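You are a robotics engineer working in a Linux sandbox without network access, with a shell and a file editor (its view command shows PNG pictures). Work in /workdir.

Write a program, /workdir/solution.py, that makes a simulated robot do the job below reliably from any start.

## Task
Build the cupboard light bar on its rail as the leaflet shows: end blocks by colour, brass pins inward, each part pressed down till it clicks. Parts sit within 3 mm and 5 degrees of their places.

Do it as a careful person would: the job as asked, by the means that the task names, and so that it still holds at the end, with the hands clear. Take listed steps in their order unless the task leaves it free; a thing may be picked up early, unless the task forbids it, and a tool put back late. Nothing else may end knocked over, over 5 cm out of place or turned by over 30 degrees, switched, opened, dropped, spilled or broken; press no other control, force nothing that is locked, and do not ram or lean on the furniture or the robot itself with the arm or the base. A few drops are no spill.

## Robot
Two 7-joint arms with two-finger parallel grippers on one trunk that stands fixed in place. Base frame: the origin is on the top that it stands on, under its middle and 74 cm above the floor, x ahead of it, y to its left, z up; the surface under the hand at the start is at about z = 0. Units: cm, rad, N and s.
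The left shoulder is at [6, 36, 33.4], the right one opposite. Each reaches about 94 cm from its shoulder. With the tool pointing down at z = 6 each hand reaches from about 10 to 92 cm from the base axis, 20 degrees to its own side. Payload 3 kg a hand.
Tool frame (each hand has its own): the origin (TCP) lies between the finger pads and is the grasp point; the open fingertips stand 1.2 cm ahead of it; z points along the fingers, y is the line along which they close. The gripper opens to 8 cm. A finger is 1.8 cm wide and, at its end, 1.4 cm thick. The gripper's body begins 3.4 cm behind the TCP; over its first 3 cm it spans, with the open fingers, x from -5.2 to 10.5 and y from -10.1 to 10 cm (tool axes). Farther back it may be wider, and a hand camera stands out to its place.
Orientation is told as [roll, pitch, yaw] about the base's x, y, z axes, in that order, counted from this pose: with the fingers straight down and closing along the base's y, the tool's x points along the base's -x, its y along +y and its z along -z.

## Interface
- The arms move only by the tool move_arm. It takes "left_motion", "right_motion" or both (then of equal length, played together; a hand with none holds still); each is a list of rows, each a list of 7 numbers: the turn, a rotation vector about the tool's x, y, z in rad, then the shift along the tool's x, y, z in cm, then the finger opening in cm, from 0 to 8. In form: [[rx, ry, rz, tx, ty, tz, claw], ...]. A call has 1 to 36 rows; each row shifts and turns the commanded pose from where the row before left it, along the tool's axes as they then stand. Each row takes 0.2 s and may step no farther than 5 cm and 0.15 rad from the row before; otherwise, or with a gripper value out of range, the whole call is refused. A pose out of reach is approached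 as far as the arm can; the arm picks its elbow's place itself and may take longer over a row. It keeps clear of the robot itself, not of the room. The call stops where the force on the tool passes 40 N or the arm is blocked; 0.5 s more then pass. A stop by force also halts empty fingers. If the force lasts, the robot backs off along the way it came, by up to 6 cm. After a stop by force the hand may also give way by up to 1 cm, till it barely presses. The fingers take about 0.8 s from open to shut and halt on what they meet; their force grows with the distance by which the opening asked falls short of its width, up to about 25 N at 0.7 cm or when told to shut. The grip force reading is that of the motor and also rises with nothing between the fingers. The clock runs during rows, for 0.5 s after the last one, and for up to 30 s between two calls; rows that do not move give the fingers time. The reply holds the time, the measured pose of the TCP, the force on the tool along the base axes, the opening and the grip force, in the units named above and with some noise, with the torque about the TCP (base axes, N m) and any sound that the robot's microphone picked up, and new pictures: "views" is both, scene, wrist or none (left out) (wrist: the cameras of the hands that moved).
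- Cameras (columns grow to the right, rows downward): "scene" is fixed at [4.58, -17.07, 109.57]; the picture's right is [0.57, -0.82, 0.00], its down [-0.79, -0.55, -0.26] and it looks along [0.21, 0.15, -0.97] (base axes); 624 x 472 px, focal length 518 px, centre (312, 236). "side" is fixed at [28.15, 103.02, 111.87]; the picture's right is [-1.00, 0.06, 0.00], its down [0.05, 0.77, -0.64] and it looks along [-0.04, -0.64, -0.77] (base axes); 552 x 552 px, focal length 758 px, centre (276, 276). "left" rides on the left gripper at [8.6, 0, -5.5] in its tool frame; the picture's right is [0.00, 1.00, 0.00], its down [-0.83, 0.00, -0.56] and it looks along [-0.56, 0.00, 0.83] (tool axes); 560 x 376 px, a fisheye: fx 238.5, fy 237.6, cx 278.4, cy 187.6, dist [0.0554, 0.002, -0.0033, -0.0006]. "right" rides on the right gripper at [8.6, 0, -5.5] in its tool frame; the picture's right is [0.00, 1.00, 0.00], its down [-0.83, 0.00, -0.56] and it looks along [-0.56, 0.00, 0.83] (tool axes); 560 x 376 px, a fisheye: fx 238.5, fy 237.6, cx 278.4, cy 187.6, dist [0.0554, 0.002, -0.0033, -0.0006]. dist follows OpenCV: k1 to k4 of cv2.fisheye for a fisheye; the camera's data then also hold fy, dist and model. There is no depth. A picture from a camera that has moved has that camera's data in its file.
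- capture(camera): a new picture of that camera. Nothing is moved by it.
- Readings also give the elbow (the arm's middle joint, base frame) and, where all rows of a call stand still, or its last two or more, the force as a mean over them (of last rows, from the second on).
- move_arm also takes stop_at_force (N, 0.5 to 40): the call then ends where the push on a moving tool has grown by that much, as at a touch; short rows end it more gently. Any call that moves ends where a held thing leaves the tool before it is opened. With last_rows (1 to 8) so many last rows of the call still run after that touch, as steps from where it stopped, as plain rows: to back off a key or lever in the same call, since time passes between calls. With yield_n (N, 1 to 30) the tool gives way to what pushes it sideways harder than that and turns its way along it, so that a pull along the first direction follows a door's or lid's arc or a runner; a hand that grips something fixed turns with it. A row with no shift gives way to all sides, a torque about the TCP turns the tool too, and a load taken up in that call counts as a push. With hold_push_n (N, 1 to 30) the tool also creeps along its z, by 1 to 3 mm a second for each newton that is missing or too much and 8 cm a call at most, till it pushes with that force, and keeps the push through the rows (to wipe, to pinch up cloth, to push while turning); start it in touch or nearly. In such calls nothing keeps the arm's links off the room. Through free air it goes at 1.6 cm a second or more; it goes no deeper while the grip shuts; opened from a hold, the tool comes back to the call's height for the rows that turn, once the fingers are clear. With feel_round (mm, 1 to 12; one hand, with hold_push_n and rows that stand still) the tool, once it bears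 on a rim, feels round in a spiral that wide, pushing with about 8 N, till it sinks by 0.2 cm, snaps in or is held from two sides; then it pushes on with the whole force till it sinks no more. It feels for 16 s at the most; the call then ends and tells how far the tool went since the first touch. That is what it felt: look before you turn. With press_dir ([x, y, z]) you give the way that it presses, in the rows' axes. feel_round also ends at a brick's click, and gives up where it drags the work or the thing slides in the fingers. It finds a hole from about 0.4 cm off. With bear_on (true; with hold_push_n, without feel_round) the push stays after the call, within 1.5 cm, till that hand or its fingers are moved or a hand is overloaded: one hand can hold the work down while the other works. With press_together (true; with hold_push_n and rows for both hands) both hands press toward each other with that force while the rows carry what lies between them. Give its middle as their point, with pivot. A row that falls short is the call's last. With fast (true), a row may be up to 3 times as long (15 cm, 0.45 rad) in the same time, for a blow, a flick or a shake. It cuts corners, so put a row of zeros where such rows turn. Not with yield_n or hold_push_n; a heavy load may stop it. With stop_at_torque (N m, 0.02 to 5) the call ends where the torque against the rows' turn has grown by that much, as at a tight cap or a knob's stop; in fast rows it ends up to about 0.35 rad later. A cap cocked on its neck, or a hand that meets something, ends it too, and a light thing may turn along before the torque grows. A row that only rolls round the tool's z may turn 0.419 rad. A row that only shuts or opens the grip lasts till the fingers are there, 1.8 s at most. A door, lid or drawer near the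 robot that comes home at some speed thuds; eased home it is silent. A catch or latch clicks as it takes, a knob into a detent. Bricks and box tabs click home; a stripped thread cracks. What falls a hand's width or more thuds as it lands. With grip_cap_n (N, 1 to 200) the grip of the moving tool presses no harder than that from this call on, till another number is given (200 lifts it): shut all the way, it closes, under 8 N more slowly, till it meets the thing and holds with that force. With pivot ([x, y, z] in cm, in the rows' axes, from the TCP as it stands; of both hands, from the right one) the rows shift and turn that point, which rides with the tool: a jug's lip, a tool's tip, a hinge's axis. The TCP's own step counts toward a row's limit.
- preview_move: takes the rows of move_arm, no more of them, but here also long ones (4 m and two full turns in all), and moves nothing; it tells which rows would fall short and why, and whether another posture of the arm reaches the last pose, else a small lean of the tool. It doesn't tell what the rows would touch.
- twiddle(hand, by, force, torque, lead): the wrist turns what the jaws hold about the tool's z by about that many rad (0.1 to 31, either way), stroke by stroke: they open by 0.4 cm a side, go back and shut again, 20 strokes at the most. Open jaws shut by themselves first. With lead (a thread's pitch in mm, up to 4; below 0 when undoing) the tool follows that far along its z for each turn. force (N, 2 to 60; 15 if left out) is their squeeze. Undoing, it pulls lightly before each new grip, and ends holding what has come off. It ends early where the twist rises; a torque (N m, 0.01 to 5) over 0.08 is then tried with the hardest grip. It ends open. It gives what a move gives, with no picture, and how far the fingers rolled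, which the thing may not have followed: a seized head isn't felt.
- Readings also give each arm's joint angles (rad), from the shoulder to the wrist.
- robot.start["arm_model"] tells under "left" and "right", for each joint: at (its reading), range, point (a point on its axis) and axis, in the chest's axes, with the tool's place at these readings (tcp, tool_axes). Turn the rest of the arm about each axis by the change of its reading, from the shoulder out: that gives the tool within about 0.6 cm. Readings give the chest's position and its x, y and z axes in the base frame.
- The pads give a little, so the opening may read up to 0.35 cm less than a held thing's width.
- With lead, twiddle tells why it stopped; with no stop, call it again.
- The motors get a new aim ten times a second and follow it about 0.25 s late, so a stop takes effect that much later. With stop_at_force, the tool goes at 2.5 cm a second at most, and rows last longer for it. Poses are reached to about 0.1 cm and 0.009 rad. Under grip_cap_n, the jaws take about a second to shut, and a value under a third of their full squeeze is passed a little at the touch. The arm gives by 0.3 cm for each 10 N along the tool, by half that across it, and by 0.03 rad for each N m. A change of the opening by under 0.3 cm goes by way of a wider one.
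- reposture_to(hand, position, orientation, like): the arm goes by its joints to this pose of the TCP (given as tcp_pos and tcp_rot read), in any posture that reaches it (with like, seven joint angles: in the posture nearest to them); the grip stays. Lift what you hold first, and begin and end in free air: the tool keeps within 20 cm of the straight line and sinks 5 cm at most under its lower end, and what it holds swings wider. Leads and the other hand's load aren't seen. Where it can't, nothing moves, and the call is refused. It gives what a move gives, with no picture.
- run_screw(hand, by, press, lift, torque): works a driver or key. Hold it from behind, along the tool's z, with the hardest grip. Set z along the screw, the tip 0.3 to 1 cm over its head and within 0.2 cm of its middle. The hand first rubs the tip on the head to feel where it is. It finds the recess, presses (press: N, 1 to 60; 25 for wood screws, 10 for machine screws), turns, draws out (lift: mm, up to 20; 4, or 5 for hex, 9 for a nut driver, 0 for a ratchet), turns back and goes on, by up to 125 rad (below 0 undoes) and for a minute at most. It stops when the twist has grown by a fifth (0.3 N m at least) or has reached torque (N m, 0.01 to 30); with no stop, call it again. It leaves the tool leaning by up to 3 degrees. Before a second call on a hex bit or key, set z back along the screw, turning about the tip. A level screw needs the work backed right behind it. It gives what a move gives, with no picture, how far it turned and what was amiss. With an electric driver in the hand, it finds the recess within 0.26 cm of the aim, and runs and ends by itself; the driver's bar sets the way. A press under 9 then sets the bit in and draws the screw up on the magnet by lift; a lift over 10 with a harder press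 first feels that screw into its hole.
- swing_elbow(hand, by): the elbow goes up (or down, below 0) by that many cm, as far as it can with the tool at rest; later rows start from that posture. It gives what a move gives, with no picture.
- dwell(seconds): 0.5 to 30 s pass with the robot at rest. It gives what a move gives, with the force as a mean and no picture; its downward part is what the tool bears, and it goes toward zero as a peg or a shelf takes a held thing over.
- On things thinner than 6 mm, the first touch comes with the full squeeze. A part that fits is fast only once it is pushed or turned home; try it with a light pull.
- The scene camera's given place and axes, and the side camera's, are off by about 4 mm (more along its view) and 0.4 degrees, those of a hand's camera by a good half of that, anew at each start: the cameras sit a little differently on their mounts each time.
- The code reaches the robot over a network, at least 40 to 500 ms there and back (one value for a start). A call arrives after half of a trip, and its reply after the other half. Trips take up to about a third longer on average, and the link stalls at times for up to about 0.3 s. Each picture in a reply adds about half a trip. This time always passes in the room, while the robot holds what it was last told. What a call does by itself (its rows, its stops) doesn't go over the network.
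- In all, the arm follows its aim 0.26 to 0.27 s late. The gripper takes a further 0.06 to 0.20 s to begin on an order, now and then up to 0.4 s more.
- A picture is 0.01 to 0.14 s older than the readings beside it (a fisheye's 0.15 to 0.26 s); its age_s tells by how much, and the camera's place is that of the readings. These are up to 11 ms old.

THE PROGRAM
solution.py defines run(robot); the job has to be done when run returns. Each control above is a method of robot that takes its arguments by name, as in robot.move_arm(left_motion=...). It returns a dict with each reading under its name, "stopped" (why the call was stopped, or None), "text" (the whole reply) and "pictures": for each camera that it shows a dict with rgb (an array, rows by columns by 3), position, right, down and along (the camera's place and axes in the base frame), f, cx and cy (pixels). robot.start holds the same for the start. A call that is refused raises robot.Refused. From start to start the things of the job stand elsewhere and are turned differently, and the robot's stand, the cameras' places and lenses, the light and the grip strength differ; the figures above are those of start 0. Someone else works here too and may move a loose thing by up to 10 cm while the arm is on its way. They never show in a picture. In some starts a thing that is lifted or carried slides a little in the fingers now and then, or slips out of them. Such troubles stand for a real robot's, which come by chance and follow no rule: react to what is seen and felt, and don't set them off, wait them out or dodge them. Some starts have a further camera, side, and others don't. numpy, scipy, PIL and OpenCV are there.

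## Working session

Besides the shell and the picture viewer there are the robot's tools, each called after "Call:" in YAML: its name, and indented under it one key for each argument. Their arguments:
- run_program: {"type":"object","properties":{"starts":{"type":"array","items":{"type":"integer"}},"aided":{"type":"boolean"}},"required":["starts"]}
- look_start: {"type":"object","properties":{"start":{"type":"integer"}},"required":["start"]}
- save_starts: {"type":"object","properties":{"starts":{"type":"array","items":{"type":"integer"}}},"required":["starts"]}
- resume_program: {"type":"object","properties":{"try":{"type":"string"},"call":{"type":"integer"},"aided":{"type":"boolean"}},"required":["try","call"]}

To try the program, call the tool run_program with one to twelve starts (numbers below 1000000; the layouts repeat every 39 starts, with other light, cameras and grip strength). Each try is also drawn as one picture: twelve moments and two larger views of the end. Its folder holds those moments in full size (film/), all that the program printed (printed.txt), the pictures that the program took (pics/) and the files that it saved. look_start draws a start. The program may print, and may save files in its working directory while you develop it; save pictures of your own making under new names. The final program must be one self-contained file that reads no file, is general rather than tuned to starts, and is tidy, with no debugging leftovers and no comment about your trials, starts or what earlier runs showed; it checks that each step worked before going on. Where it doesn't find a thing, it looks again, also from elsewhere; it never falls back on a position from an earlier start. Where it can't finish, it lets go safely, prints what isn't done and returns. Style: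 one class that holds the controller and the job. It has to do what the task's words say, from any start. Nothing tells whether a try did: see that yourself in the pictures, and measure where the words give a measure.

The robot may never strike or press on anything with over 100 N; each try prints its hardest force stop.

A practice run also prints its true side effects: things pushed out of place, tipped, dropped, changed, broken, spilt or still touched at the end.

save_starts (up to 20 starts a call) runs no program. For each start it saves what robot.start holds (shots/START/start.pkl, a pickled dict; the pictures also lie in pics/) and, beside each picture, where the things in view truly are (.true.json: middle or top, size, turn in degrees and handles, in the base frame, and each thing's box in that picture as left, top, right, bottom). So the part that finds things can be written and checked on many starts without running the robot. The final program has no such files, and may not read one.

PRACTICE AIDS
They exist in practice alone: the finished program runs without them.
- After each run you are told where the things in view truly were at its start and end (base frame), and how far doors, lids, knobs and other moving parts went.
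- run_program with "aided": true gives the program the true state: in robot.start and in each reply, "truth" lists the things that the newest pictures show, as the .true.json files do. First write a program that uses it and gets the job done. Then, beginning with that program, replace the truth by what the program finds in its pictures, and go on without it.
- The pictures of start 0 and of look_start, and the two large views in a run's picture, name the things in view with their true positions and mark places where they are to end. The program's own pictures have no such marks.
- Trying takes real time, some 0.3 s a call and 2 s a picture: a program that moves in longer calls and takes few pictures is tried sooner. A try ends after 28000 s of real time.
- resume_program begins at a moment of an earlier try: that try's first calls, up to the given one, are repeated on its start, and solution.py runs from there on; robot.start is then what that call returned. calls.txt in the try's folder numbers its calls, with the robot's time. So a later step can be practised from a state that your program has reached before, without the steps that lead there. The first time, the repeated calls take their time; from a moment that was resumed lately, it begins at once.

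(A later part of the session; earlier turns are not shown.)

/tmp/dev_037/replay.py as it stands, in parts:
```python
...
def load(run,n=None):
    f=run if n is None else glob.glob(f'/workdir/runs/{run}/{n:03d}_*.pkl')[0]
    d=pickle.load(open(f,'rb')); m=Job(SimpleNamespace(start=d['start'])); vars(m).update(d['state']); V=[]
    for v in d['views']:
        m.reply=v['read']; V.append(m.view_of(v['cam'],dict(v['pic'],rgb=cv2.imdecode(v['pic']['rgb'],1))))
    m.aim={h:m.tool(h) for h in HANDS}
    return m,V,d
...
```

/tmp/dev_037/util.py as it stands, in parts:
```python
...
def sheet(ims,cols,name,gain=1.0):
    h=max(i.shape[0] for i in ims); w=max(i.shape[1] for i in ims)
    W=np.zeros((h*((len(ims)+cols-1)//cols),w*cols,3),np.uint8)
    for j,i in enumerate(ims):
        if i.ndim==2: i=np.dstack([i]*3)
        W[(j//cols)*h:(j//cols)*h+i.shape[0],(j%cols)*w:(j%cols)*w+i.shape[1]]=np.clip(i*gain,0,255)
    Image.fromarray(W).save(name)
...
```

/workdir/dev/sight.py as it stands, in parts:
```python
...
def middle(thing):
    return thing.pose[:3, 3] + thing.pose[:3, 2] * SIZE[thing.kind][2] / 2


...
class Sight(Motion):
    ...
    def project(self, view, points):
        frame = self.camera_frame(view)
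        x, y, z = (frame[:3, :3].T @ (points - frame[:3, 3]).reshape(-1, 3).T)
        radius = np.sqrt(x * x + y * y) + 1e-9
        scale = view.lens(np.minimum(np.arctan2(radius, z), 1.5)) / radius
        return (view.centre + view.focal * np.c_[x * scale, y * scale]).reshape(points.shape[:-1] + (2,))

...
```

```bash
cd /workdir/dev; cat motion.py
```

```text
from contextlib import suppress
from heapq import merge
from itertools import chain, islice, product
from types import SimpleNamespace

import cv2
import numpy as np
from scipy import ndimage
from scipy.sparse import csgraph
from scipy.spatial.distance import cdist
from scipy.spatial.transform import Rotation

HANDS = ('left', 'right')
SIDE = {'left': 1, 'right': -1}
DOWN = np.diag([-1., 1., -1., 1.])
CAMERA = np.array([8.6, 0, -5.5])
CLUTTER_HEIGHT = 29.0
PARTS_HEIGHT = 3.3
CELL = 0.5

HAND_BALLS = np.array(
    [(0, y, -5.5, 2.2) for y in np.linspace(-8.1, 8.1, 7)]
    + [(0, y, -8.7, 2.7) for y in np.linspace(-7.5, 7.5, 5)]
    + [(x, y, -4.2, 0.85) for x in (-1.2, 1.2) for y in (-9.5, 9.5)]
    + [(-3.7, 0, -5.5, 1.8), (-3.7, 0, -7.2, 1.8), (9.1, -0.7, -6.6, 1.6), (9.1, 0.7, -6.6, 1.6), (5.5, 0, -8, 1.2),
       (0, -5.3, -13, 3.6), (0, 5.3, -13, 3.6), (0, 0, -13, 4.5), (0, 0, -19, 4.6), (0, 0, -25, 4.6)])
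FINGER_BALLS = np.array([(-0.3, 0.7, 0.5, 0.75), (0.3, 0.7, 0.5, 0.75), (0, 0.8, -0.7, 1.0), (0, 1.5, -2.3, 1.2)])
WRIST_BALLS = np.array([(0, -6, -7, 5), (0, 6, -7, 5), (8, 0, -6, 3), (0, 0, -14, 6), (0, 0, -20, 5), (0, 0, -25, 5)])
# For each of three joints: the joint whose axis runs along the limb, and balls as (along that, along its own axis, radius).
LIMBS = {1: (2, [(1.5, -6.1, 8.6), (1.5, 6.1, 8.6), (14, 0, 6.5), (24, 0, 6.5)]), 3: (4, [(0, -5.5, 6.8), (0, 5.5, 6.8)]),
         5: (4, [(-29, 0, 6.5), (-22, 0, 6), (-15.5, 5, 5), (-8, 8.5, 4.6), (0, 7.5, 5), (0, 0, 5.5)])}
ARM, FOREARM = slice(2, 12), slice(6, 12)
POSTURES = np.array([(0, 0.3, 0, 2.3, 0, 0.6)] + [np.multiply(q, (s, 1, s, 1, s, 1)) for s in (1, -1) for q in (
    (0.6, 0.5, -0.6, 2.3, 0.4, 0.6), (1.2, 0.9, -1.1, 2.4, 0.9, 0.9), (1.4, 1.3, -1.4, 2.5, 1.3, 1.2), (0.6, 0.4, -0.7, 2.7, 2.4, 0.1))])


def pose(x=0., y=0., z=0., roll=0., pitch=0., yaw=0.):
    values = np.stack(np.broadcast_arrays(x, y, z, roll, pitch, yaw), -1).astype(float)
    out = np.zeros(values.shape[:-1] + (4, 4))
    out[..., :3, :3] = Rotation.from_euler('xyz', values[..., 3:].reshape(-1, 3)).as_matrix().reshape(out[..., :3, :3].shape)
    out[..., :3, 3], out[..., 3, 3] = values[..., :3], 1
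    return out


def apply(frame, points):
    return points @ np.swapaxes(frame[..., :3, :3], -1, -2) + frame[..., None, :3, 3]


def heading(frame):
    return np.arctan2(frame[..., 1, 0], frame[..., 0, 0])


def wrap(angle):
    return (angle + np.pi) % (2 * np.pi) - np.pi


def raised(frame, by):
    return pose(z=by) @ frame


def backed(tool, by):
    """The tool drawn upward in the plane of its fingers."""
    return pose(*by * ((0, 0, 1) - tool[2, 1] * tool[:3, 1])) @ tool


def cheapest(cost, count):
    order = np.argsort(cost)[:count]
    return order[np.isfinite(cost[order])]


def require(condition, otherwise):
    if not condition:
        raise RuntimeError(otherwise)


def debug(*args):
    pass


class Motion:
    def __init__(self, robot):
        self.robot = robot
        self.reply = robot.start
        self.arms = {hand: self.read_arm(hand) for hand in HANDS}
        for hand, arm in self.arms.items():
            arm.rest = self.postures(hand, (pose(30, 50 * SIDE[hand], 55) @ DOWN)[None])[0][0]
        self.aim = {hand: self.tool(hand) for hand in HANDS}
        self.opening = {hand: 8.0 for hand in HANDS}
        self.busy = None
        self.wall = 60.0
        self.field = None
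        self.random = np.random.default_rng(0)
        self.clicks = 0
        self.clicked = False

    def read_arm(self, hand):
        model = self.reply['arm_model'][hand]
        chest = pose(*self.reply['chest position'])
        chest[:3, :3] = np.transpose(self.reply['chest axes'])
        tool = pose(*model['tcp'])
        tool[:3, :3] = np.transpose(model['tool_axes'])
        axes = np.array(model['axis']) @ chest[:3, :3].T
        axes /= np.linalg.norm(axes, axis=1, keepdims=True)
        low, high = np.transpose(model['range'])
        return SimpleNamespace(at=np.array(model['at']), low=low, high=high, axes=axes,
                               points=apply(chest, np.array(model['point'])), tool=chest @ tool)

    def tool(self, hand):
        return pose(*self.reply[hand + '_tcp_pos'], *self.reply[hand + '_tcp_rot']) @ DOWN

    def joints(self, hand):
        return np.array(self.reply[hand + '_joint angles'])

    def forward(self, hand, q):
        arm = self.arms[hand]
        frame = np.tile(np.eye(4), (len(q), 1, 1))
        points, axes = [], []
        for point, axis, angle in zip(arm.points, arm.axes, (q - arm.at).T):
            points.append(frame[:, :3, :3] @ point + frame[:, :3, 3])
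            axes.append(frame[:, :3, :3] @ axis)
            step = np.tile(np.eye(4), (len(q), 1, 1))
            step[:, :3, :3] = Rotation.from_rotvec(angle[:, None] * axis).as_matrix()
            step[:, :3, 3] = point - step[:, :3, :3] @ point
            frame = frame @ step
        return frame @ arm.tool, np.stack(points, 1), np.stack(axes, 1)

    def inverse(self, hand, q, goal, steps):
        arm = self.arms[hand]
        for step in range(steps + 1):
            tool, points, axes = self.forward(hand, q)
            turn = Rotation.from_matrix(goal[..., :3, :3] @ tool[:, :3, :3].transpose(0, 2, 1)).as_rotvec()
            error = np.hstack([(goal[..., :3, 3] - tool[:, :3, 3]) / 30, turn])
            if step == steps:
                return q, np.linalg.norm(error, axis=1) < 0.004
            jacobian = np.dstack([np.cross(axes, tool[:, None, :3, 3] - points) / 30, axes])
            for _ in range(2):
                change = (jacobian @ np.linalg.solve(jacobian.transpose(0, 2, 1) @ jacobian + 1e-4 * np.eye(6), error[..., None]))[..., 0]
                at_stop = np.where(change > 0, arm.high - q, q - arm.low) < 0.021
                jacobian[at_stop] = 0
                if not at_stop.any():
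                    break
            change /= np.maximum(1, abs(change).max(1, keepdims=True) / 0.4)
            q = np.clip(q + change, arm.low + 0.02, arm.high - 0.02)

    def postures(self, hand, goals):
        arm = self.arms[hand]
        goals = np.repeat(goals, len(POSTURES), 0)
        bearing = np.arctan2(*(goals[:, 1::-1, 3] - arm.points[0, 1::-1]).T)
        middle = (arm.low[6] + arm.high[6]) / 2
        q = np.zeros((len(goals), 7))
        q[:, :6] = np.tile(POSTURES, (len(goals) // len(POSTURES), 1))
        q[:, 0] += bearing * arm.axes[0, 2]
        tool, _, axes = self.forward(hand, q)
        q[:, 6] = middle + wrap((heading(goals @ DOWN) - heading(tool @ DOWN)) * np.sign(axes[:, 6, 2]) - middle)
        return self.inverse(hand, np.clip(q, arm.low, arm.high), goals, 14)

    def follow(self, hand, q, path):
        track, good = [], True
        for index in range(path.shape[-3]):
            q, reached = self.inverse(hand, q, path[..., index, :, :], 3)
            track.append(q)
            good = good & reached
        return np.stack(track, 1), good

    def strain(self, hand, q):
        arm = self.arms[hand]
        margin = np.minimum(q - arm.low, arm.high - q)
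        margin[..., 3] = np.minimum(margin[..., 3] * 2, q[..., 3] - 0.55)
        twist = 0.3 * abs(q[..., 4]) + 0.8 * q[..., 2] ** 2 + 5 * np.maximum(0, abs(q[..., 2]) - 1.6)
        return 2 * (np.maximum(0, 0.35 - margin).max(-1) / 0.25) ** 2 + 4 * np.maximum(0, q[..., 3] - 2.7) + twist

    def hand_balls(self, tool, opening):
        balls = np.vstack([FINGER_BALLS, FINGER_BALLS * (1, -1, 1, 1), HAND_BALLS])
        slide = np.outer(np.repeat((0.5, -0.5, 0), (len(FINGER_BALLS), len(FINGER_BALLS), len(HAND_BALLS))), (0, 1, 0))
        return apply(tool, balls[:, :3] + np.multiply.outer(opening, slide)), balls[:, 3]

    def arm_balls(self, hand, q):
        tool, points, axes = self.forward(hand, q)
        centres = [points[:, [joint]] - SIDE[hand] * np.array(balls)[:, :2] @ axes[:, [limb, joint]] for joint, (limb, balls) in LIMBS.items()]
        radii = [ball[-1] for _, balls in LIMBS.values() for ball in balls]
        return np.concatenate([*centres, apply(tool, WRIST_BALLS[:, :3])], 1), np.r_[radii, WRIST_BALLS[:, 3]]

    def room_gap(self, points):
        if self.field is None:
            gap = points[..., 2] - CLUTTER_HEIGHT
        else:
            cells = np.moveaxis((points - self.corner) / CELL, -1, 0)
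            gap = ndimage.map_coordinates(self.field, cells, order=1, mode='nearest')
            gap = np.maximum(gap, points[..., 2] - CLUTTER_HEIGHT)
        return np.minimum(gap, self.wall - points[..., 0])

    def body_gap(self, points):
        x, y, z = np.moveaxis(points, -1, 0)
        gaps = [np.hypot(x, y) - 3.8, np.maximum(np.maximum(x - 7.8, abs(y) - 3.2), z - 5)]
        for arm in self.arms.values():
            bx, by, bz = arm.points[0]
            gaps += [np.hypot(np.hypot(x - bx, y - by), np.maximum(0, z - top)) - radius for top, radius in ((12.5, 10.1), (bz, 7))]
        return np.min(gaps, 0)

    def hand_gaps(self, tool, opening):
        centres, radii = self.hand_balls(tool, opening)
        return (self.room_gap(centres) - radii).min(-1), (self.body_gap(centres) - radii).min(-1)

    def gaps(self, hand, q, opening, with_hand=True):
        """How far the arm in these postures keeps from the room, and from the robot with its other arm at rest."""
        flat, other = q.reshape(-1, 7), HANDS[hand == 'left']
        room, body = self.hand_gaps(self.forward(hand, flat)[0], opening) if with_hand else (np.inf, np.inf)
        centres, radii = self.arm_balls(hand, flat)
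        room = np.minimum(room, (np.minimum(self.room_gap(centres[:, ARM]), centres[:, ARM, 2]) - radii[ARM]).min(-1))
        body = np.minimum(body, (self.body_gap(centres[:, FOREARM]) - radii[FOREARM]).min(-1))
        body = np.minimum(body, (np.linalg.norm(centres[..., :2], axis=-1) - 3.8 - radii)[:, ARM].min(-1))
        others = self.arm_balls(other, self.arms[other].rest[None])[0][0]
        for index, radius in enumerate(radii):
            body = np.minimum(body, (cdist(centres[:, index], others) - radii).min(1) - radius)
        return room.reshape(q.shape[:-1]), body.reshape(q.shape[:-1])

    def rows(self, hand, path, step, turn_step=0.14):
        rows, now = [], self.aim[hand]
        for goal in path:
            turn = Rotation.from_matrix(now[:3, :3].T @ goal[:3, :3]).as_rotvec()
            shift = goal[:3, 3] - now[:3, 3]
            count = int(max(np.linalg.norm(shift) / step, np.linalg.norm(turn) / turn_step)) + 1
            for index in range(count):
                axes = now[:3, :3] @ Rotation.from_rotvec(turn * index / count).as_matrix()
                rows.append([*(turn / count).tolist(), *(shift @ axes / count).tolist(), self.opening[hand]])
            now = goal
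        return rows

    def listen(self, reply):
        """A part snaps as it clicks in and pops as it comes loose again."""
        sounds = str(reply.get('heard'))
        self.clicks += sounds.count('snap') - sounds.count('pop')
        self.clicked |= 'snap' in sounds
        debug(self, reply)

    def note(self, reply):
        self.reply = reply
        self.listen(reply)

    def move(self, hand, path, step=4.0, rest=0, **options):
        """Takes the tool through these poses on straight lines; tells whether it got to the last."""
        rows = self.rows(hand, path, step) + [[0.] * 6 + [self.opening[hand]]] * rest
        for first in range(0, len(rows), 36):
            self.note(self.robot.move_arm(**{hand + '_motion': rows[first:first + 36]}, views='none', **options))
            if self.reply['stopped'] or 'out of reach' in self.reply['text']:
                self.aim[hand] = self.tool(hand)
                return False
        self.aim[hand] = path[-1] if len(path) else self.aim[hand]
        return True

    def set_fingers(self, hand, opening):
        if self.opening[hand] != min(opening, 8):
            self.opening[hand] = float(min(opening, 8))
            self.move(hand, [], rest=2)

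    def bear_down(self, hand, force, path=(), **options):
        """Pushes straight down with this force, also along a path."""
        self.move(hand, path, hold_push_n=force, press_dir=(-self.aim[hand][2, :3]).tolist(), **options)
        self.aim[hand] = self.tool(hand)

    def elbow_clear(self, hand, path):
        """Whether the arm, from the posture that it has taken, keeps off the room along this path; lifts the elbow if need be."""
        for lift in (8, 0):
            track = self.follow(hand, self.joints(hand)[None], np.array(path))[0]
            if self.gaps(hand, track, 0, with_hand=False)[0].min() > 0.2:
                return True
            debug(self, f'elbow not clear {self.joints(hand)}')
            if lift:
                self.note(self.robot.swing_elbow(hand=hand, by=lift))
        return False

    def can_follow(self, hand, path):
        rows = self.rows(hand, path, np.inf, np.inf)
        text = self.robot.preview_move(**{hand + '_motion': rows})['text']
        debug(self, 'preview', text)
        return 'fall short' not in text and self.elbow_clear(hand, path)

    def reposture(self, hand, goal, like):
        angles = Rotation.from_matrix((goal @ DOWN)[:3, :3]).as_euler('xyz')
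        try:
            self.note(self.robot.reposture_to(hand=hand, position=goal[:3, 3].tolist(), orientation=angles.tolist(), like=like.tolist()))
        except self.robot.Refused as error:
            debug(self, error)
            return False
        self.aim[hand] = self.tool(hand) if self.reply['stopped'] else goal
        return True

    def glide(self, hand, path):
        """Like move, for an empty hand in free air, but only if the arm can follow."""
        arrived = self.can_follow(hand, path) and self.move(hand, path)
        require(not self.reply.get('stopped'), 'the arm was stopped on its way')
        return arrived

    def swing(self, hand, q):
        """Goes to a posture on a straight line of the joints, in stretches so straight that the arm seeks no other way;
        tells whether the arm could."""
        line = np.linspace(self.joints(hand), q, 21)
        tools, first = self.forward(hand, line)[0], 0
        for last in range(1, len(line)):
            spots = tools[first:last + 2, :3, 3]
            stray = np.linalg.norm(spots - np.linspace(spots[0], spots[-1], len(spots)), axis=1).max()
            sag = spots[[0, -1], 2].min() - spots[:, 2].min()
            if last == len(line) - 1 or stray > min(spots[:, 2].min() / 2, 15) or sag > 3:
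                if not self.reposture(hand, tools[last], line[last]):
                    return self.glide(hand, tools[first + 1:])
                debug(self, 'swung', hand, line[first], line[last])
                require(not self.reply['stopped'], 'the arm was stopped on its way')
                first = last
        return True

    def settle(self, hand, goal):
        """A short, exact step; going by the joints leaves less offset than going by rows."""
        if self.reposture(hand, goal, self.inverse(hand, self.joints(hand)[None], goal, 5)[0][0]):
            return
        self.move(hand, [goal], step=1, rest=2)
        for _ in range(3):
            self.move(hand, [pose(*0.7 * (goal - self.tool(hand))[:3, 3]) @ self.aim[hand]])

    def rises(self, hand, q, room):
        """This posture and those straight above it to which the hand can rise with so much room, and their heights."""
        tool = self.forward(hand, q[None])[0][0]
        stops, lifts = [q], [0]
        for lift in np.subtract((12, 22, CLUTTER_HEIGHT + 7, CLUTTER_HEIGHT + 16), tool[2, 3]):
            if lift > 2:
                track, good = self.follow(hand, stops[-1][None], raised(tool, np.linspace(lifts[-1], lift, 6)))
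                if not good[0] or self.gaps(hand, track, self.opening[hand])[0].min() < room:
                    break
                stops.append(track[0, -1])
                lifts.append(lift)
        return np.array(stops), np.array(lifts)

    def line_cost(self, hand, sources, targets, room, body):
        """The price of going straight between these postures; endless where the arm keeps less clear than this."""
        line = np.linspace(sources, targets, 30, axis=1)
        free, apart = (gap.min(1) for gap in self.gaps(hand, line, self.opening[hand]))
        centres, radii = self.hand_balls(self.forward(hand, line.reshape(-1, 7))[0], self.opening[hand])
        lowest = (centres[..., 2] - radii).reshape(len(line), -1).min(1)
        free = np.minimum(free, lowest - PARTS_HEIGHT)
        cost = 20 * np.maximum(0, 3 - free) + 20 * np.maximum(0, -apart) + np.maximum(0, 13 - lowest) + abs(line[:, 0] - line[:, -1]).max(1) / 4 + 1.5
        return np.where((free > min(room, 1)) & (apart > min(body, 0) - 1), cost, np.inf)

    def escapes(self, hand, q, room, body):
        """Postures with more room to which the arm can go straight from this one."""
        arm = self.arms[hand]
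        tries = np.clip(q + self.random.normal(size=(300, 7)) * self.random.uniform(0.1, 0.6, (300, 1)), arm.low + 0.1, arm.high - 0.1)
        cost = self.line_cost(hand, q, tries, room, body) - 3 * np.minimum(*self.gaps(hand, tries, self.opening[hand]))
        return tries[cheapest(cost, 12)]

    def way(self, hand, start, goal):
        """A clear way between two postures: straight up by so much, by the joints through these stops, and straight down."""
        room, body = (gap.min() - 0.3 for gap in self.gaps(hand, np.stack([start, goal]), self.opening[hand]))
        (ups, up), (downs, down) = self.rises(hand, start, min(room, 0.3)), self.rises(hand, goal, min(room, 0.3))
        vias = self.arms[hand].rest + np.outer((0, -0.6, -1.2, 0.6), np.eye(7)[0]) * SIDE[hand] * self.arms[hand].axes[0, 2]
        vias[:, 6] = (start[6] + goal[6]) / 2
        stops = np.vstack([ups, downs, vias])
        for cramped in (False, True):
            stops = np.vstack([stops] + [self.escapes(hand, q, room, body) for q in (ups[-1], downs[-1]) * cramped])
            first, second = np.triu_indices(len(stops), 1)
            graph = np.zeros((len(stops),) * 2)
            graph[first, second] = self.line_cost(hand, stops[first], stops[second], room, body)
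            cost, before = csgraph.dijkstra(graph, directed=False, indices=range(len(ups)), return_predecessors=True)
            cost = cost[:, len(ups):len(ups) + len(downs)] + (up[:, None] + down) / 30
            if np.isfinite(cost.min()):
                first, last = np.unravel_index(cost.argmin(), cost.shape)
                order = [len(ups) + last]
                while before[first, order[0]] != first:
                    order.insert(0, before[first, order[0]])
                return up[first], stops[order], down[last]

    def travel(self, hand, goal, opening):
        """Takes an empty hand to a posture and an opening, over all that stands in the way; tells whether there was a way."""
        if self.busy not in (None, hand):
            self.park(self.busy)
        self.set_fingers(hand, min(self.opening[hand], opening))
        way = self.way(hand, self.joints(hand), goal)
        debug(self, 'way', hand, goal, way)
        if not way:
            return False
        up, stops, down = way
        self.busy = hand
        arrived = ((not up or self.move(hand, [raised(self.aim[hand], up)])) and all(self.swing(hand, q) for q in stops)
                   and (not down or self.glide(hand, [raised(self.aim[hand], -down)])))
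        if arrived:
            self.set_fingers(hand, opening)
        return arrived

    def park(self, hand):
        self.busy = hand
        if not self.travel(hand, self.arms[hand].rest, 8):
            self.move(hand, [raised(self.aim[hand], max(0, CLUTTER_HEIGHT + 12 - self.aim[hand][2, 3]))])
            self.swing(hand, self.arms[hand].rest)
        self.busy = None

    def vantage(self, x, y, z, facing, price):
        """The hand and the posture that put a camera, looking down, at the best of these points; None if there are none."""
        goals = pose(x, y, z, pitch=-0.35, yaw=facing) @ DOWN @ pose(*-CAMERA)
        best = (np.inf,)
        for hand in HANDS:
            q, good = self.postures(hand, goals)
            room, body = self.gaps(hand, q, 8)
            cost = price + np.maximum(0, -goals[:, 1, 3] * SIDE[hand]) / 5 - SIDE[hand] * np.clip(y[0], -20, 20) / 20
            cost = np.repeat(cost, len(POSTURES)) + self.strain(hand, q)
            cost[~good | (room < 2.5) | (body < 2)] = np.inf
            if cost.min() < best[0]:
                best = (cost.min(), hand, q[cost.argmin()])
        return best[1:] or None

    def overview(self, x, y, z, facing):
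        """A vantage at or near this point."""
        turn, dx, dy = np.array(list(product((0, 0.8, -0.8, 1.6, -1.6), (0, 5, 10), (0, 6, -6)))).T
        return self.vantage(x + dx * np.sign(35 - x), y + dy, z, facing + turn, 2 * abs(turn) + np.hypot(dx, dy) / 3)

    def close_up(self, spot, facing):
        """A vantage from which a spot is seen from near by, about in this direction."""
        turn, back, height = np.array(list(product((0, 0.35, -0.35, 0.7, -0.7), (0.45, 0.15, 0.7), (18, 24, 30)))).T
        x, y = spot[:2, None] - back * height * [np.cos(facing + turn), np.sin(facing + turn)]
        return self.vantage(x, y, height, facing + turn, 4 * abs(turn) + 8 * abs(back - 0.45) + height / 2)
```

```bash
cd /workdir/dev; cat show.sh; cat replay.py; cat util.py; ls ../runs | tail -12; ls ../runs/041_start33 | head -100; grep -v SWUNG ../runs/041_start33/log.txt | cut -c1-230 | head -90
```

```text
#!/bin/bash
# brief log of a run: show.sh 032 [start]
for d in /workdir/runs/$1_start${2:-*}; do echo "== $(basename $d): $(tail -1 $d/printed.txt | cut -c1-150)"; grep -v "^  pre \|^  meas \|heard snap\|^  before\|press 12 .*CLICK\|SEATED [a-z ]* [0-9]* $\|MOUNT .*cost [0-9]\.[0-9] " $d/log.txt | cut -c1-${W:-170}; done
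import sys,time,pickle,glob,copy; sys.path.insert(0,'/workdir/dev')
from job import *; import util
from tclose import draw
np.set_printoptions(suppress=True,precision=2,linewidth=170)
def rv(T): return np.degrees(Rotation.from_matrix(T[:3,:3]).as_rotvec())
def load(run,n=None):
    f=run if n is None else glob.glob(f'/workdir/runs/{run}/{n:03d}_*.pkl')[0]
    d=pickle.load(open(f,'rb')); m=Job(SimpleNamespace(start=d['start'])); vars(m).update(d['state']); V=[]
    for v in d['views']:
        m.reply=v['read']; V.append(m.view_of(v['cam'],dict(v['pic'],rgb=cv2.imdecode(v['pic']['rgb'],1))))
    m.aim={h:m.tool(h) for h in HANDS}
    return m,V,d
if __name__=='__main__':
    ims=[]
    for a in sys.argv[2:]:
        m,V,d=load(sys.argv[1],int(a)); t=d['thing']
        S=4; im=draw(m,V[0],[m.rail,t] if t is not m.rail else [t],S); c=(m.project(V[0],t.pose[None,:3,3])[0]*S).astype(int)
        ims.append(np.pad(im,((400,400),(400,400),(0,0)))[c[1]+400-260:c[1]+400+260,c[0]+400-230:c[0]+400+230])
    util.sheet(ims,4,'a.png')
import numpy as np, cv2, pickle, json
from PIL import Image
def load(f):
    if f.endswith('.pkl'): return pickle.load(open(f,'rb'))['pic']
    d=json.load(open(f[:-4]+'.json')); d['rgb']=np.array(Image.open(f).convert('RGB')); return d
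def project(c,P):
    P=np.asarray(P,float); d=P-np.asarray(c['position'])
    x=d@np.asarray(c['right']); y=d@np.asarray(c['down']); z=d@np.asarray(c['along'])
    if c.get('model')=='fisheye':
        r=np.hypot(x,y)+1e-12; th=np.arctan2(r,z); k=c['dist']; t2=th*th
        td=th*(1+t2*(k[0]+t2*(k[1]+t2*(k[2]+t2*k[3]))))
        return np.stack([c['cx']+c['f']*td*x/r,c['cy']+c['fy']*td*y/r],-1)
    return np.stack([c['cx']+c['f']*x/z,c['cy']+c['f']*y/z],-1)
def ray(c,uv):
    uv=np.asarray(uv,float)
    x=(uv[...,0]-c['cx'])/c['f']; y=(uv[...,1]-c['cy'])/c.get('fy',c['f']); z=np.ones_like(x)
    if c.get('model')=='fisheye':
        td=np.hypot(x,y)+1e-12; th=td.copy(); k=c['dist']
        for _ in range(10):
            t2=th*th; th=td/(1+t2*(k[0]+t2*(k[1]+t2*(k[2]+t2*k[3]))))
        x,y,z=np.sin(th)*x/td,np.sin(th)*y/td,np.cos(th)
    return x[...,None]*np.asarray(c['right'])+y[...,None]*np.asarray(c['down'])+z[...,None]*np.asarray(c['along'])
def onz(c,uv,z):
    r=ray(c,uv); p=np.asarray(c['position']); return p+r*((z-p[2])/r[...,2])[...,None]
def plane(c,o,ex,ey,w,h,res):
    u=(np.arange(int(w/res))+.5)*res-w/2; v=(np.arange(int(h/res))+.5)*res-h/2
    P=np.asarray(o,float)+u[None,:,None]*np.asarray(ex,float)+v[:,None,None]*np.asarray(ey,float)
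    uv=project(c,P).astype(np.float32)
    return cv2.remap(c['rgb'],uv[...,0],uv[...,1],cv2.INTER_CUBIC)
def sheet(ims,cols,name,gain=1.0):
    h=max(i.shape[0] for i in ims); w=max(i.shape[1] for i in ims)
    W=np.zeros((h*((len(ims)+cols-1)//cols),w*cols,3),np.uint8)
    for j,i in enumerate(ims):
        if i.ndim==2: i=np.dstack([i]*3)
        W[(j//cols)*h:(j//cols)*h+i.shape[0],(j%cols)*w:(j%cols)*w+i.shape[1]]=np.clip(i*gain,0,255)
    Image.fromarray(W).save(name)
def grid(im,w,h,res,step=1.0):
    im=im.copy()
    for u in np.arange(-int(w/2/step),int(w/2/step)+1)*step:
        x=int(round((u+w/2)/res-.5)); cv2.line(im,(x,0),(x,10),(0,255,0),1); cv2.putText(im,'%g'%u,(x+2,22),0,0.4,(0,255,0))
        for v in np.arange(-int(h/2/step),int(h/2/step)+1)*step:
            y=int(round((v+h/2)/res-.5)); cv2.circle(im,(x,y),1,(0,255,0),-1)
    return im
def top(c,x,y,z,yaw,w,h,res=0.02,g=True):
    a=np.radians(yaw); ex=[np.cos(a),np.sin(a),0]; ey=[np.sin(a),-np.cos(a),0]
    im=plane(c,[x,y,z],ex,ey,w,h,res)
    return grid(im,w,h,res) if g else im
import glob
def start(s): return pickle.load(open(f'/workdir/shots/{s}/start.pkl','rb'))
def truth(s):
    th={}
    for f in glob.glob(f'/workdir/shots/{s}/pics/*.true.json'):
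        for t in json.load(open(f))['things']: th[(t['name'],tuple(t['centre']))]=t
    return list(th.values())
def survey(n):
    f=sorted(glob.glob(f'/workdir/runs/*_start{n}/survey.pkl'))[-1]; d=pickle.load(open(f,'rb'))
    for v in d['views']: v['pic']['rgb']=cv2.imdecode(v['pic']['rgb'],1)
    return d
039_start23
040_start18
041_start19
041_start25
041_start26
041_start27
041_start28
041_start29
041_start31
041_start32
041_start33
041_start34
001_survey.pkl
002_pre.pkl
003_meas.pkl
004_meas.pkl
005_pre.pkl
006_meas.pkl
007_meas.pkl
008_pre.pkl
009_meas.pkl
010_meas.pkl
011_pre.pkl
012_meas.pkl
013_meas.pkl
014_pre.pkl
015_meas.pkl
016_meas.pkl
017_pre.pkl
018_tumb.pkl
019_survey.pkl
020_pre.pkl
021_tumb.pkl
022_survey.pkl
023_round.pkl
024_pre.pkl
025_tumb.pkl
026_survey.pkl
027_pre.pkl
028_tumb.pkl
029_survey.pkl
030_pre.pkl
031_tumb.pkl
032_survey.pkl
033_pre.pkl
034_tumb.pkl
035_survey.pkl
036_pre.pkl
037_tumb.pkl
038_survey.pkl
039_pre.pkl
040_tumb.pkl
041_survey.pkl
042_pre.pkl
043_tumb.pkl
044_survey.pkl
045_pre.pkl
046_tumb.pkl
047_survey.pkl
048_pre.pkl
049_tumb.pkl
050_survey.pkl
051_pre.pkl
052_tumb.pkl
053_survey.pkl
054_tumb.pkl
055_survey.pkl
056_tumb.pkl
057_survey.pkl
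058_tumb.pkl
059_survey.pkl
calls.txt
film
film.png
log.txt
pics
printed.txt
solution.py
48 survey #1 views 14 loose 15 lost 0 seated 0 wall 75.0 rail [28.49  5.48] -90.0 sup 0.75 goal False cpu 10
48 MOUNT lamp [35.  10.8] -> [28.5 -9.5  0.5]  right cost 4.6 grip [-0.  -0.   1.8] [0. 0.] [0. 0.] q [ 1.   0.5  0.1  2.2 -0.1  0.5 -0.7]
  pre #2 sup 1.00 [ 0.06 -0.1 ] -0.0
  meas #3 rail 0.93 [-0.05  0.05] 0.01 | firm 0.93 [ 0.02 -0.04] | loose 0.73 [ 0.03 -0.04] 0.0  op 2.73
  meas #4 rail 0.91 [ 0.01 -0.  ] 0.03 | firm 0.94 [ 0.01 -0.03] | loose 0.73 [ 0.03 -0.06] 0.0  op 2.73
  before None [-0.06  0.    0.88]  [0.1, 0.0, -0.2]
  87 heard snap
  press 12 [0.01 0.02 0.01] CLICK [-1.4, -0.3, 0.3]
  90 SEATED lamp 1 
90 MOUNT lamp [18.5  1.7] -> [28.5  0.5  0.5]  right cost 1.6 grip [-0.   0.   1.8] [0. 0.] [0. 0.] q [ 0.9  0.2  0.3  2.7 -0.2  0.3 -1.2]
  pre #5 sup 0.99 [ 0.06 -0.09] -0.1
  meas #6 rail 0.94 [ 0.06 -0.01] -0.00 | firm 0.93 [-0.04 -0.04] | loose 0.73 [-0.05  0.08] -0.2  op 2.74
  meas #7 rail 0.85 [-0.02  0.01] -0.05 | firm 0.93 [ 0.01 -0.03] | loose 0.73 [0.01 0.05] -0.2  op 2.74
  before None [-0.01 -0.02  0.8 ]  [-0.2, 0.9, -0.3]
  120 heard snap
  press 12 [ 0.05 -0.03  0.05] CLICK [-1.0, -0.5, 1.0]
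  123 SEATED lamp 2 
123 MOUNT lamp [14.6 -9.2] -> [28.5 10.5  0.5]  left cost 4.8 grip [0.  0.  1.8] [0. 0.] [ 0. -0.] q [ 0.2  0.7  1.1  2.4 -1.1  0.7 -2.3]
  pre #8 sup 1.00 [ 0.02 -0.02] 0.1
  meas #9 rail 0.96 [ 0.14 -0.04] -0.04 | firm 0.94 [0.02 0.02] | loose 0.75 [-0.02  0.15] -0.0  op 2.73
  meas #10 rail 0.88 [-0. -0.] 0.01 | firm 0.88 [0.07 0.01] | loose 0.70 [0.03 0.11] 0.0  op 2.73
  before None [-0.02  0.02  0.84]  [-0.3, 0.8, 0.3]
  165 heard snap
  press 12 [-0.06 -0.   -0.01] CLICK [-0.6, 0.0, 0.2]
  168 SEATED lamp 3 
168 MOUNT lamp [36.  -8.8] -> [28.5 20.3  0.5]  right cost 6.4 grip [-1.5 -0.   1.8] [0. 0.] [ 0. -0.] q [ 0.7  0.2 -0.   2.7  0.   0.2 -0.8]
  pre #11 sup 0.99 [ 0.15 -0.06] -0.0
  meas #12 rail 0.97 [-0.07  0.07] 0.01 | firm 0.69 [ 0.09 -0.05] | loose 0.72 [-0.09 -0.08] 3.8 LOOSE op 2.76
  meas #13 rail 0.87 [ 0.04 -0.02] -0.02 | firm 0.65 [ 0.12 -0.04] | loose 0.70 [-0.04 -0.18] 3.9 LOOSE op 2.76
  before None [-0.03  0.    0.83]  [-0.3, 0.7, 0.2]
  210 heard snap
  press 12 [ 0.02 -0.01  0.01] CLICK [-1.2, -1.1, 1.2]
  213 SEATED lamp 4 
213 MOUNT power block [35.8 31.4] -> [28.6 27.4  0.5]  right cost 3.0 grip [-0.  -0.   1.8] [0. 0.] [ 0. -0.] q [ 1.2  0.9 -0.1  1.3  0.1  0.9  0.2]
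  pre #14 sup 1.00 [-0.06  0.01] 0.1
  meas #15 rail 0.95 [ 0.12 -0.01] 0.05 | firm 0.97 [-0.05  0.05] | loose 0.75 [0.09 0.15] -0.5  op 2.76
  meas #16 rail 0.89 [-0.05 -0.01] -0.02 | firm 0.79 [0.03 0.03] | loose 0.76 [0.01 0.03] 0.8  op 2.76
  before None [-0.01 -0.05  0.74]  [0.5, 0.0, -0.8]
  245 heard snap
  press 12 [-0.03  0.03  0.04] CLICK [-0.5, -0.1, 0.7]
  248 SEATED power block 5 
248 MOUNT sensor block [ 42.3 -21.8] -> [ 28.5 -16.7   0.5]  left cost 2.7 grip [-0.  -0.   1.8] [0. 0.] [-0.  0.] q [ 1.   0.7  0.1  1.7 -0.1  0.7 -0.9]
  pre #17 sup 0.99 [0.07 0.02] -0.0
  275 REPLY ['stopped in row 2 (left hand): the held thing left the tool; the commanded pose is now the measured one']
  275 SETBACK the sensor block is not in the hand left (array([ 42.29, -21.79,   5.94]), 0.0)
  359 tumbled #18 sensor block views 4 spot [ 43.7  -22.75   0.7 ] middle [ 43.64 -22.7    0.7 ] up [ 0. -0.  1.] yaw 15 sup 0.77 ev 113
359 survey #19 views 14 loose 10 lost 0 seated 5 wall 75.0 rail [28.56  5.23] -90.0 sup 0.82 goal False cpu 42
359 MOUNT sensor block [ 43.6 -22.7] -> [ 28.6 -16.8   0.5]  right cost 9.9 grip [0.6 0.  2.1] [0.5 0. ] [0.5 0. ] q [ 0.7  0.4 -0.3  2.3  0.2  1.  -0.1]
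  pre #20 sup 0.77 [ 0.09 -0.03] 0.3
  387 REPLY ['stopped in row 1 (right hand): the held thing left the tool; the commanded pose is now the measured one']
  387 SETBACK the sensor block is not in the hand right (array([ 44.29, -22.53,   6.17]), 0.0)
  469 tumbled #21 sensor block views 4 spot [ 44.51 -16.78   1.51] middle [ 44.34 -16.77   1.41] up [ 0.04 -0.48 -0.87] yaw -168 sup 0.87 ev 148
469 survey #22 views 14 loose 10 lost 0 seated 5 wall 74.5 rail [28.56  5.23] -90.0 sup 0.81 goal False cpu 63
  502 looked round #23 [ 44.29 -16.43] 6
502 SLIDE sensor block [ 44.3 -16.4] -> [ 43.3 -19.4   2. ] up [ 0.04 -0.48 -0.87] -> [ 0.04 -0.48 -0.87] right cost 39.7 grip [ 0.1 -1.2 -1.5] [0. 0.] [0. 0.] q [ 0.5  0.2  0.   2.6 -0.   0.4 -0.3]
  pre #24 sup 0.92 [-0.05  0.  ] 0.0
  530 slid [-0.36 -0.98 -0.59] of [-1.06 -3.01  0.  ]
  610 tumbled #25 sensor block views 4 spot [ 44.48 -17.21   1.75] middle [ 44.31 -17.14   1.58] up [-0.01 -0.01 -1.  ] yaw -168 sup 0.78 ev 130
610 survey #26 views 14 loose 10 lost 0 seated 5 wall 75.0 rail [28.53  5.24] -90.0 sup 0.83 goal False cpu 94
610 SLIDE sensor block [ 44.3 -17.1] -> [ 46.3 -17.1   2.3] up [-0.01 -0.01 -1.  ] -> [-0.01 -0.01 -1.  ] right cost 39.4 grip [-0.  -0.  -1.2] [0. 0.] [0. 0.] q [0.5 0.2 0.  2.6 0.  0.3 0.5]
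  pre #27 sup 0.83 [ 0.04 -0.01] 0.4
  648 slid [ 1.93  0.08 -0.16] of [2.03 0.08 0.  ]
  730 tumbled #28 sensor block views 4 spot [ 46.12 -17.22   2.04] middle [ 46.22 -17.12   1.64] up [-0.02 -0.    1.  ] yaw -168 sup 0.95 ev 180
730 survey #29 views 14 loose 10 lost 0 seated 5 wall 75.0 rail [28.51  5.26] -89.9 sup 0.81 goal False cpu 122
730 LAY sensor block [ 46.2 -17.1] -> [18.  -6.7  0. ] up [-0.02 -0.    1.  ] -> [-0.02 -0.    1.  ] left cost 5.5 grip [-0.  -0.   1.8] [0. 0.] [0. 0.] q [ 0.5  0.7  0.4  1.7 -0.4  0.8  1.4]
  pre #30 sup 1.00 [ 0.07 -0.06] 0.1
  857 tumbled #31 sensor block views 4 spot [18.15 -6.72  2.03] middle [18.11 -6.68  1.45] up [-0.01 -0.01  1.  ] yaw 180 sup 0.99 ev 166
857 survey #32 views 14 loose 10 lost 0 seated 5 wall 75.0 rail [28.51  5.25] -90.0 sup 0.82 goal False cpu 148
857 LAY sensor block [18.1 -6.7] -> [ 40.  -18.7   0. ] up [-0.01 -0.01  1.  ] -> [-0.01 -0.01  1.  ] left cost 5.0 grip [-0.  -0.   1.8] [0. 0.] [0. 0.] q [ 0.6  0.3  0.6  2.6 -0.5  0.4 -1.5]
  pre #33 sup 1.00 [-0.03 -0.01] 0.1
  986 tumbled #34 sensor block views 4 spot [ 39.71 -18.82   2.04] middle [ 39.99 -18.8    1.61] up [-0.01  0.02  1.  ] yaw -135 sup 0.94 ev 186
986 survey #35 views 14 loose 10 lost 0 seated 5 wall 74.5 rail [28.53  5.27] -90.0 sup 0.82 goal False cpu 179
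986 LAY sensor block [ 40.  -18.8] -> [20.  -6.7  0. ] up [-0.01  0.02  1.  ] -> [-0.01  0.02  1.  ] left cost 5.6 grip [-0.   0.   1.8] [0. 0.] [0. 0.] q [ 0.5  0.7  0.5  1.8 -0.5  0.7 -1. ]
  pre #36 sup 1.00 [-0.05  0.05] 0.0
  1121 tumbled #37 sensor block views 4 spot [19.95 -6.96  2.08] middle [19.98 -6.9   1.55] up [ 0.   -0.01  1.  ] yaw -90 sup 0.85 ev 140
1121 survey #38 views 14 loose 10 lost 0 seated 5 wall 75.0 rail [28.53  5.24] -90.0 sup 0.82 goal False cpu 215
1121 LAY sensor block [20.  -6.9] -> [ 40.  -18.8   0. ] up [ 0.   -0.01  1.  ] -> [ 0.   -0.01  1.  ] right cost 6.4 grip [ 0.  -0.   1.8] [0. 0.] [0. 0.] q [ 1.1 -0.  -0.   3.   0.   0.2 -0.4]
  pre #39 sup 1.00 [-0.01  0.01] 0.2
  1236 tumbled #40 sensor block views 4 spot [ 39.87 -18.84   2.07] middle [ 40.02 -18.73   1.43] up [-0.01 -0.    1.  ] yaw -135 sup 0.78 ev 110
1236 survey #41 views 14 loose 10 lost 0 seated 5 wall 74.5 rail [28.54  5.25] -90.0 sup 0.82 goal False cpu 241
1236 LAY sensor block [ 40.  -18.7] -> [20.  -6.7  0. ] up [-0.01 -0.    1.  ] -> [-0.01 -0.    1.  ] right cost 5.6 grip [-0.  -0.   1.8] [0. 0.] [0. 0.] q [-0.3  0.2  0.7  2.8 -0.4  0.3 -0.1]
  pre #42 sup 1.00 [ 0.01 -0.  ] -0.2
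  1365 tumbled #43 sensor block views 4 spot [20.04 -6.56  2.08] middle [19.95 -6.6   1.45] up [-0.01  0.02  1.  ] yaw -90 sup 0.97 ev 170
1365 survey #44 views 14 loose 10 lost 0 seated 5 wall 74.5 rail [28.53  5.23] -90.0 sup 0.82 goal False cpu 267
1365 LAY sensor block [20.  -6.6] -> [ 40.  -18.8   0. ] up [-0.01  0.02  1.  ] -> [-0.01  0.02  1.  ] left cost 4.3 grip [-0.   0.   1.8] [0. 0.] [0. 0.] q [ 1.   0.2  0.2  2.6 -0.2  0.3 -0.2]
  pre #45 sup 0.98 [-0.03 -0.  ] -0.2
  1487 tumbled #46 sensor block views 4 spot [ 39.88 -18.92   2.05] middle [ 39.94 -18.8    1.55] up [0. 0. 1.] yaw -45 sup 0.80 ev 125
1487 survey #47 views 14 loose 10 lost 0 seated 5 wall 74.5 rail [28.52  5.25] -90.0 sup 0.79 goal False cpu 298
1487 LAY sensor block [ 39.9 -18.8] -> [18.  -4.7  0. ] up [0. 0. 1.] -> [0. 0. 1.] right cost 5.2 grip [0.  0.  1.8] [0. 0.] [0. 0.] q [-0.3  0.1  0.7  2.8 -0.4  0.3 -1.6]
  pre #48 sup 1.00 [ 0.01 -0.01] 0.1
```

```bash
cd /workdir/dev; cat tclose.py | head -40; cat > v1.py <<'E'
from replay import *
ims=[]
for n in (18,21,25,31):
    m,V,d=load('041_start33',n); t=d['thing']
    for v in V:
        S=5; im=cv2.resize(v.rgb,None,fx=S,fy=S,interpolation=cv2.INTER_CUBIC); c=(m.project(v,middle(t)[None])[0]*S).astype(int)
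        ims.append(np.pad(im,((400,400),(400,400),(0,0)))[c[1]+400-170:c[1]+400+170,c[0]+400-190:c[0]+400+190])
util.sheet(ims,4,'a.png')
E
python v1.py
```

```text
import sys,time,pickle; sys.path.insert(0,'/workdir/dev')
from sight import *; import util
np.set_printoptions(suppress=True,precision=3,linewidth=150)
KIND={'light rail':'rail','lamp module':'lamp','power block':'power block','sensor block':'sensor block','link piece':'link','opal cover':'cover'}
def draw(m,v,things,S=2):
    im=cv2.resize(np.clip(v.rgb*1.4,0,255).astype(np.uint8),None,fx=S,fy=S,interpolation=cv2.INTER_CUBIC)
    models=[m.model(t) for t in things]; solids=[(t.pose,b) for t,(_,b) in zip(things,models)]
    for t,(e,b) in zip(things,models):
        f=m.edges(v,t.pose,e,solids,0.1)
        if f:
            for p,ms,w in zip(m.project(v,f[0]),f[1],f[3]):
                c=(0,255,0) if abs(ms)<.8 and w>.15 else (255,255,0) if w>.15 else (255,0,255)
                cv2.circle(im,tuple(np.rint((p+.5)*S-.5).astype(int)),1,c,-1)
    return im
if __name__=='__main__':
    st=util.start(4); m=Sight(SimpleNamespace(start=st)); m.view_of('right',st['pictures']['right'])
    ims=[]
    for n in sys.argv[1:]:
        d=pickle.load(open(f'/workdir/runs/005_start4/{n}.pkl','rb')); m.reply=d['read']; v=m.view_of('right',d['pic'])
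        T=d['read']['truth']; tcp=m.tool('right')
        things=[]; m.seated=[]
        r=[t for t in T if t['name']=='light rail']
        rail=SimpleNamespace(kind='rail',pose=pose(*r[0]['centre'][:2],yaw=np.radians(r[0]['yaw'])))
        held=None
        for t in T:
            k=KIND[t['name']]
            if k=='rail': continue
            P=pose(*t['centre'][:2],t['foot_top_z'][0],yaw=np.radians(t['yaw']+180*(k=='sensor block')))
            loc=np.linalg.inv(rail.pose)@P
            if np.hypot(*(P[:2,3]-tcp[:2,3]))<1.5 and 'after' not in n and (tcp[2,3]-P[2,3]<3 or 'pre' in n): held=SimpleNamespace(kind=k,pose=P)
            elif abs(loc[1,3])<.5:
                u,z,yaw=min(PLACES[k],key=lambda p:abs(p[0]-loc[0,3]))
                if abs(loc[2,3]-z)<.15: m.seated.append(SimpleNamespace(kind=k,place=pose(u,0,z,yaw=yaw)))
        things=[rail]+([held] if held else []); P0=[t.pose for t in things]
        m.fit(things,[v],(0.5,.3,.15,.1),freedom=[FLAT,(.5,.5,.3,.03,.05,.1) if 'hover' in n else FLAT][:len(things)])
        for t,p in zip(things,P0):
            D=np.linalg.inv(p)@t.pose
            print(n,t.kind,'sup %.2f'%t.support,D[:3,3],np.degrees(Rotation.from_matrix(D[:3,:3]).as_rotvec()).round(1),'spread',t.spread[[0,1,2,5]], 'inhand',(np.linalg.inv(tcp@DOWN)@t.pose)[:3,3] if t is held else '')
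        ims.append(draw(m,v,things)[:,240:-240])
    util.sheet(ims,3,'a.png')
```

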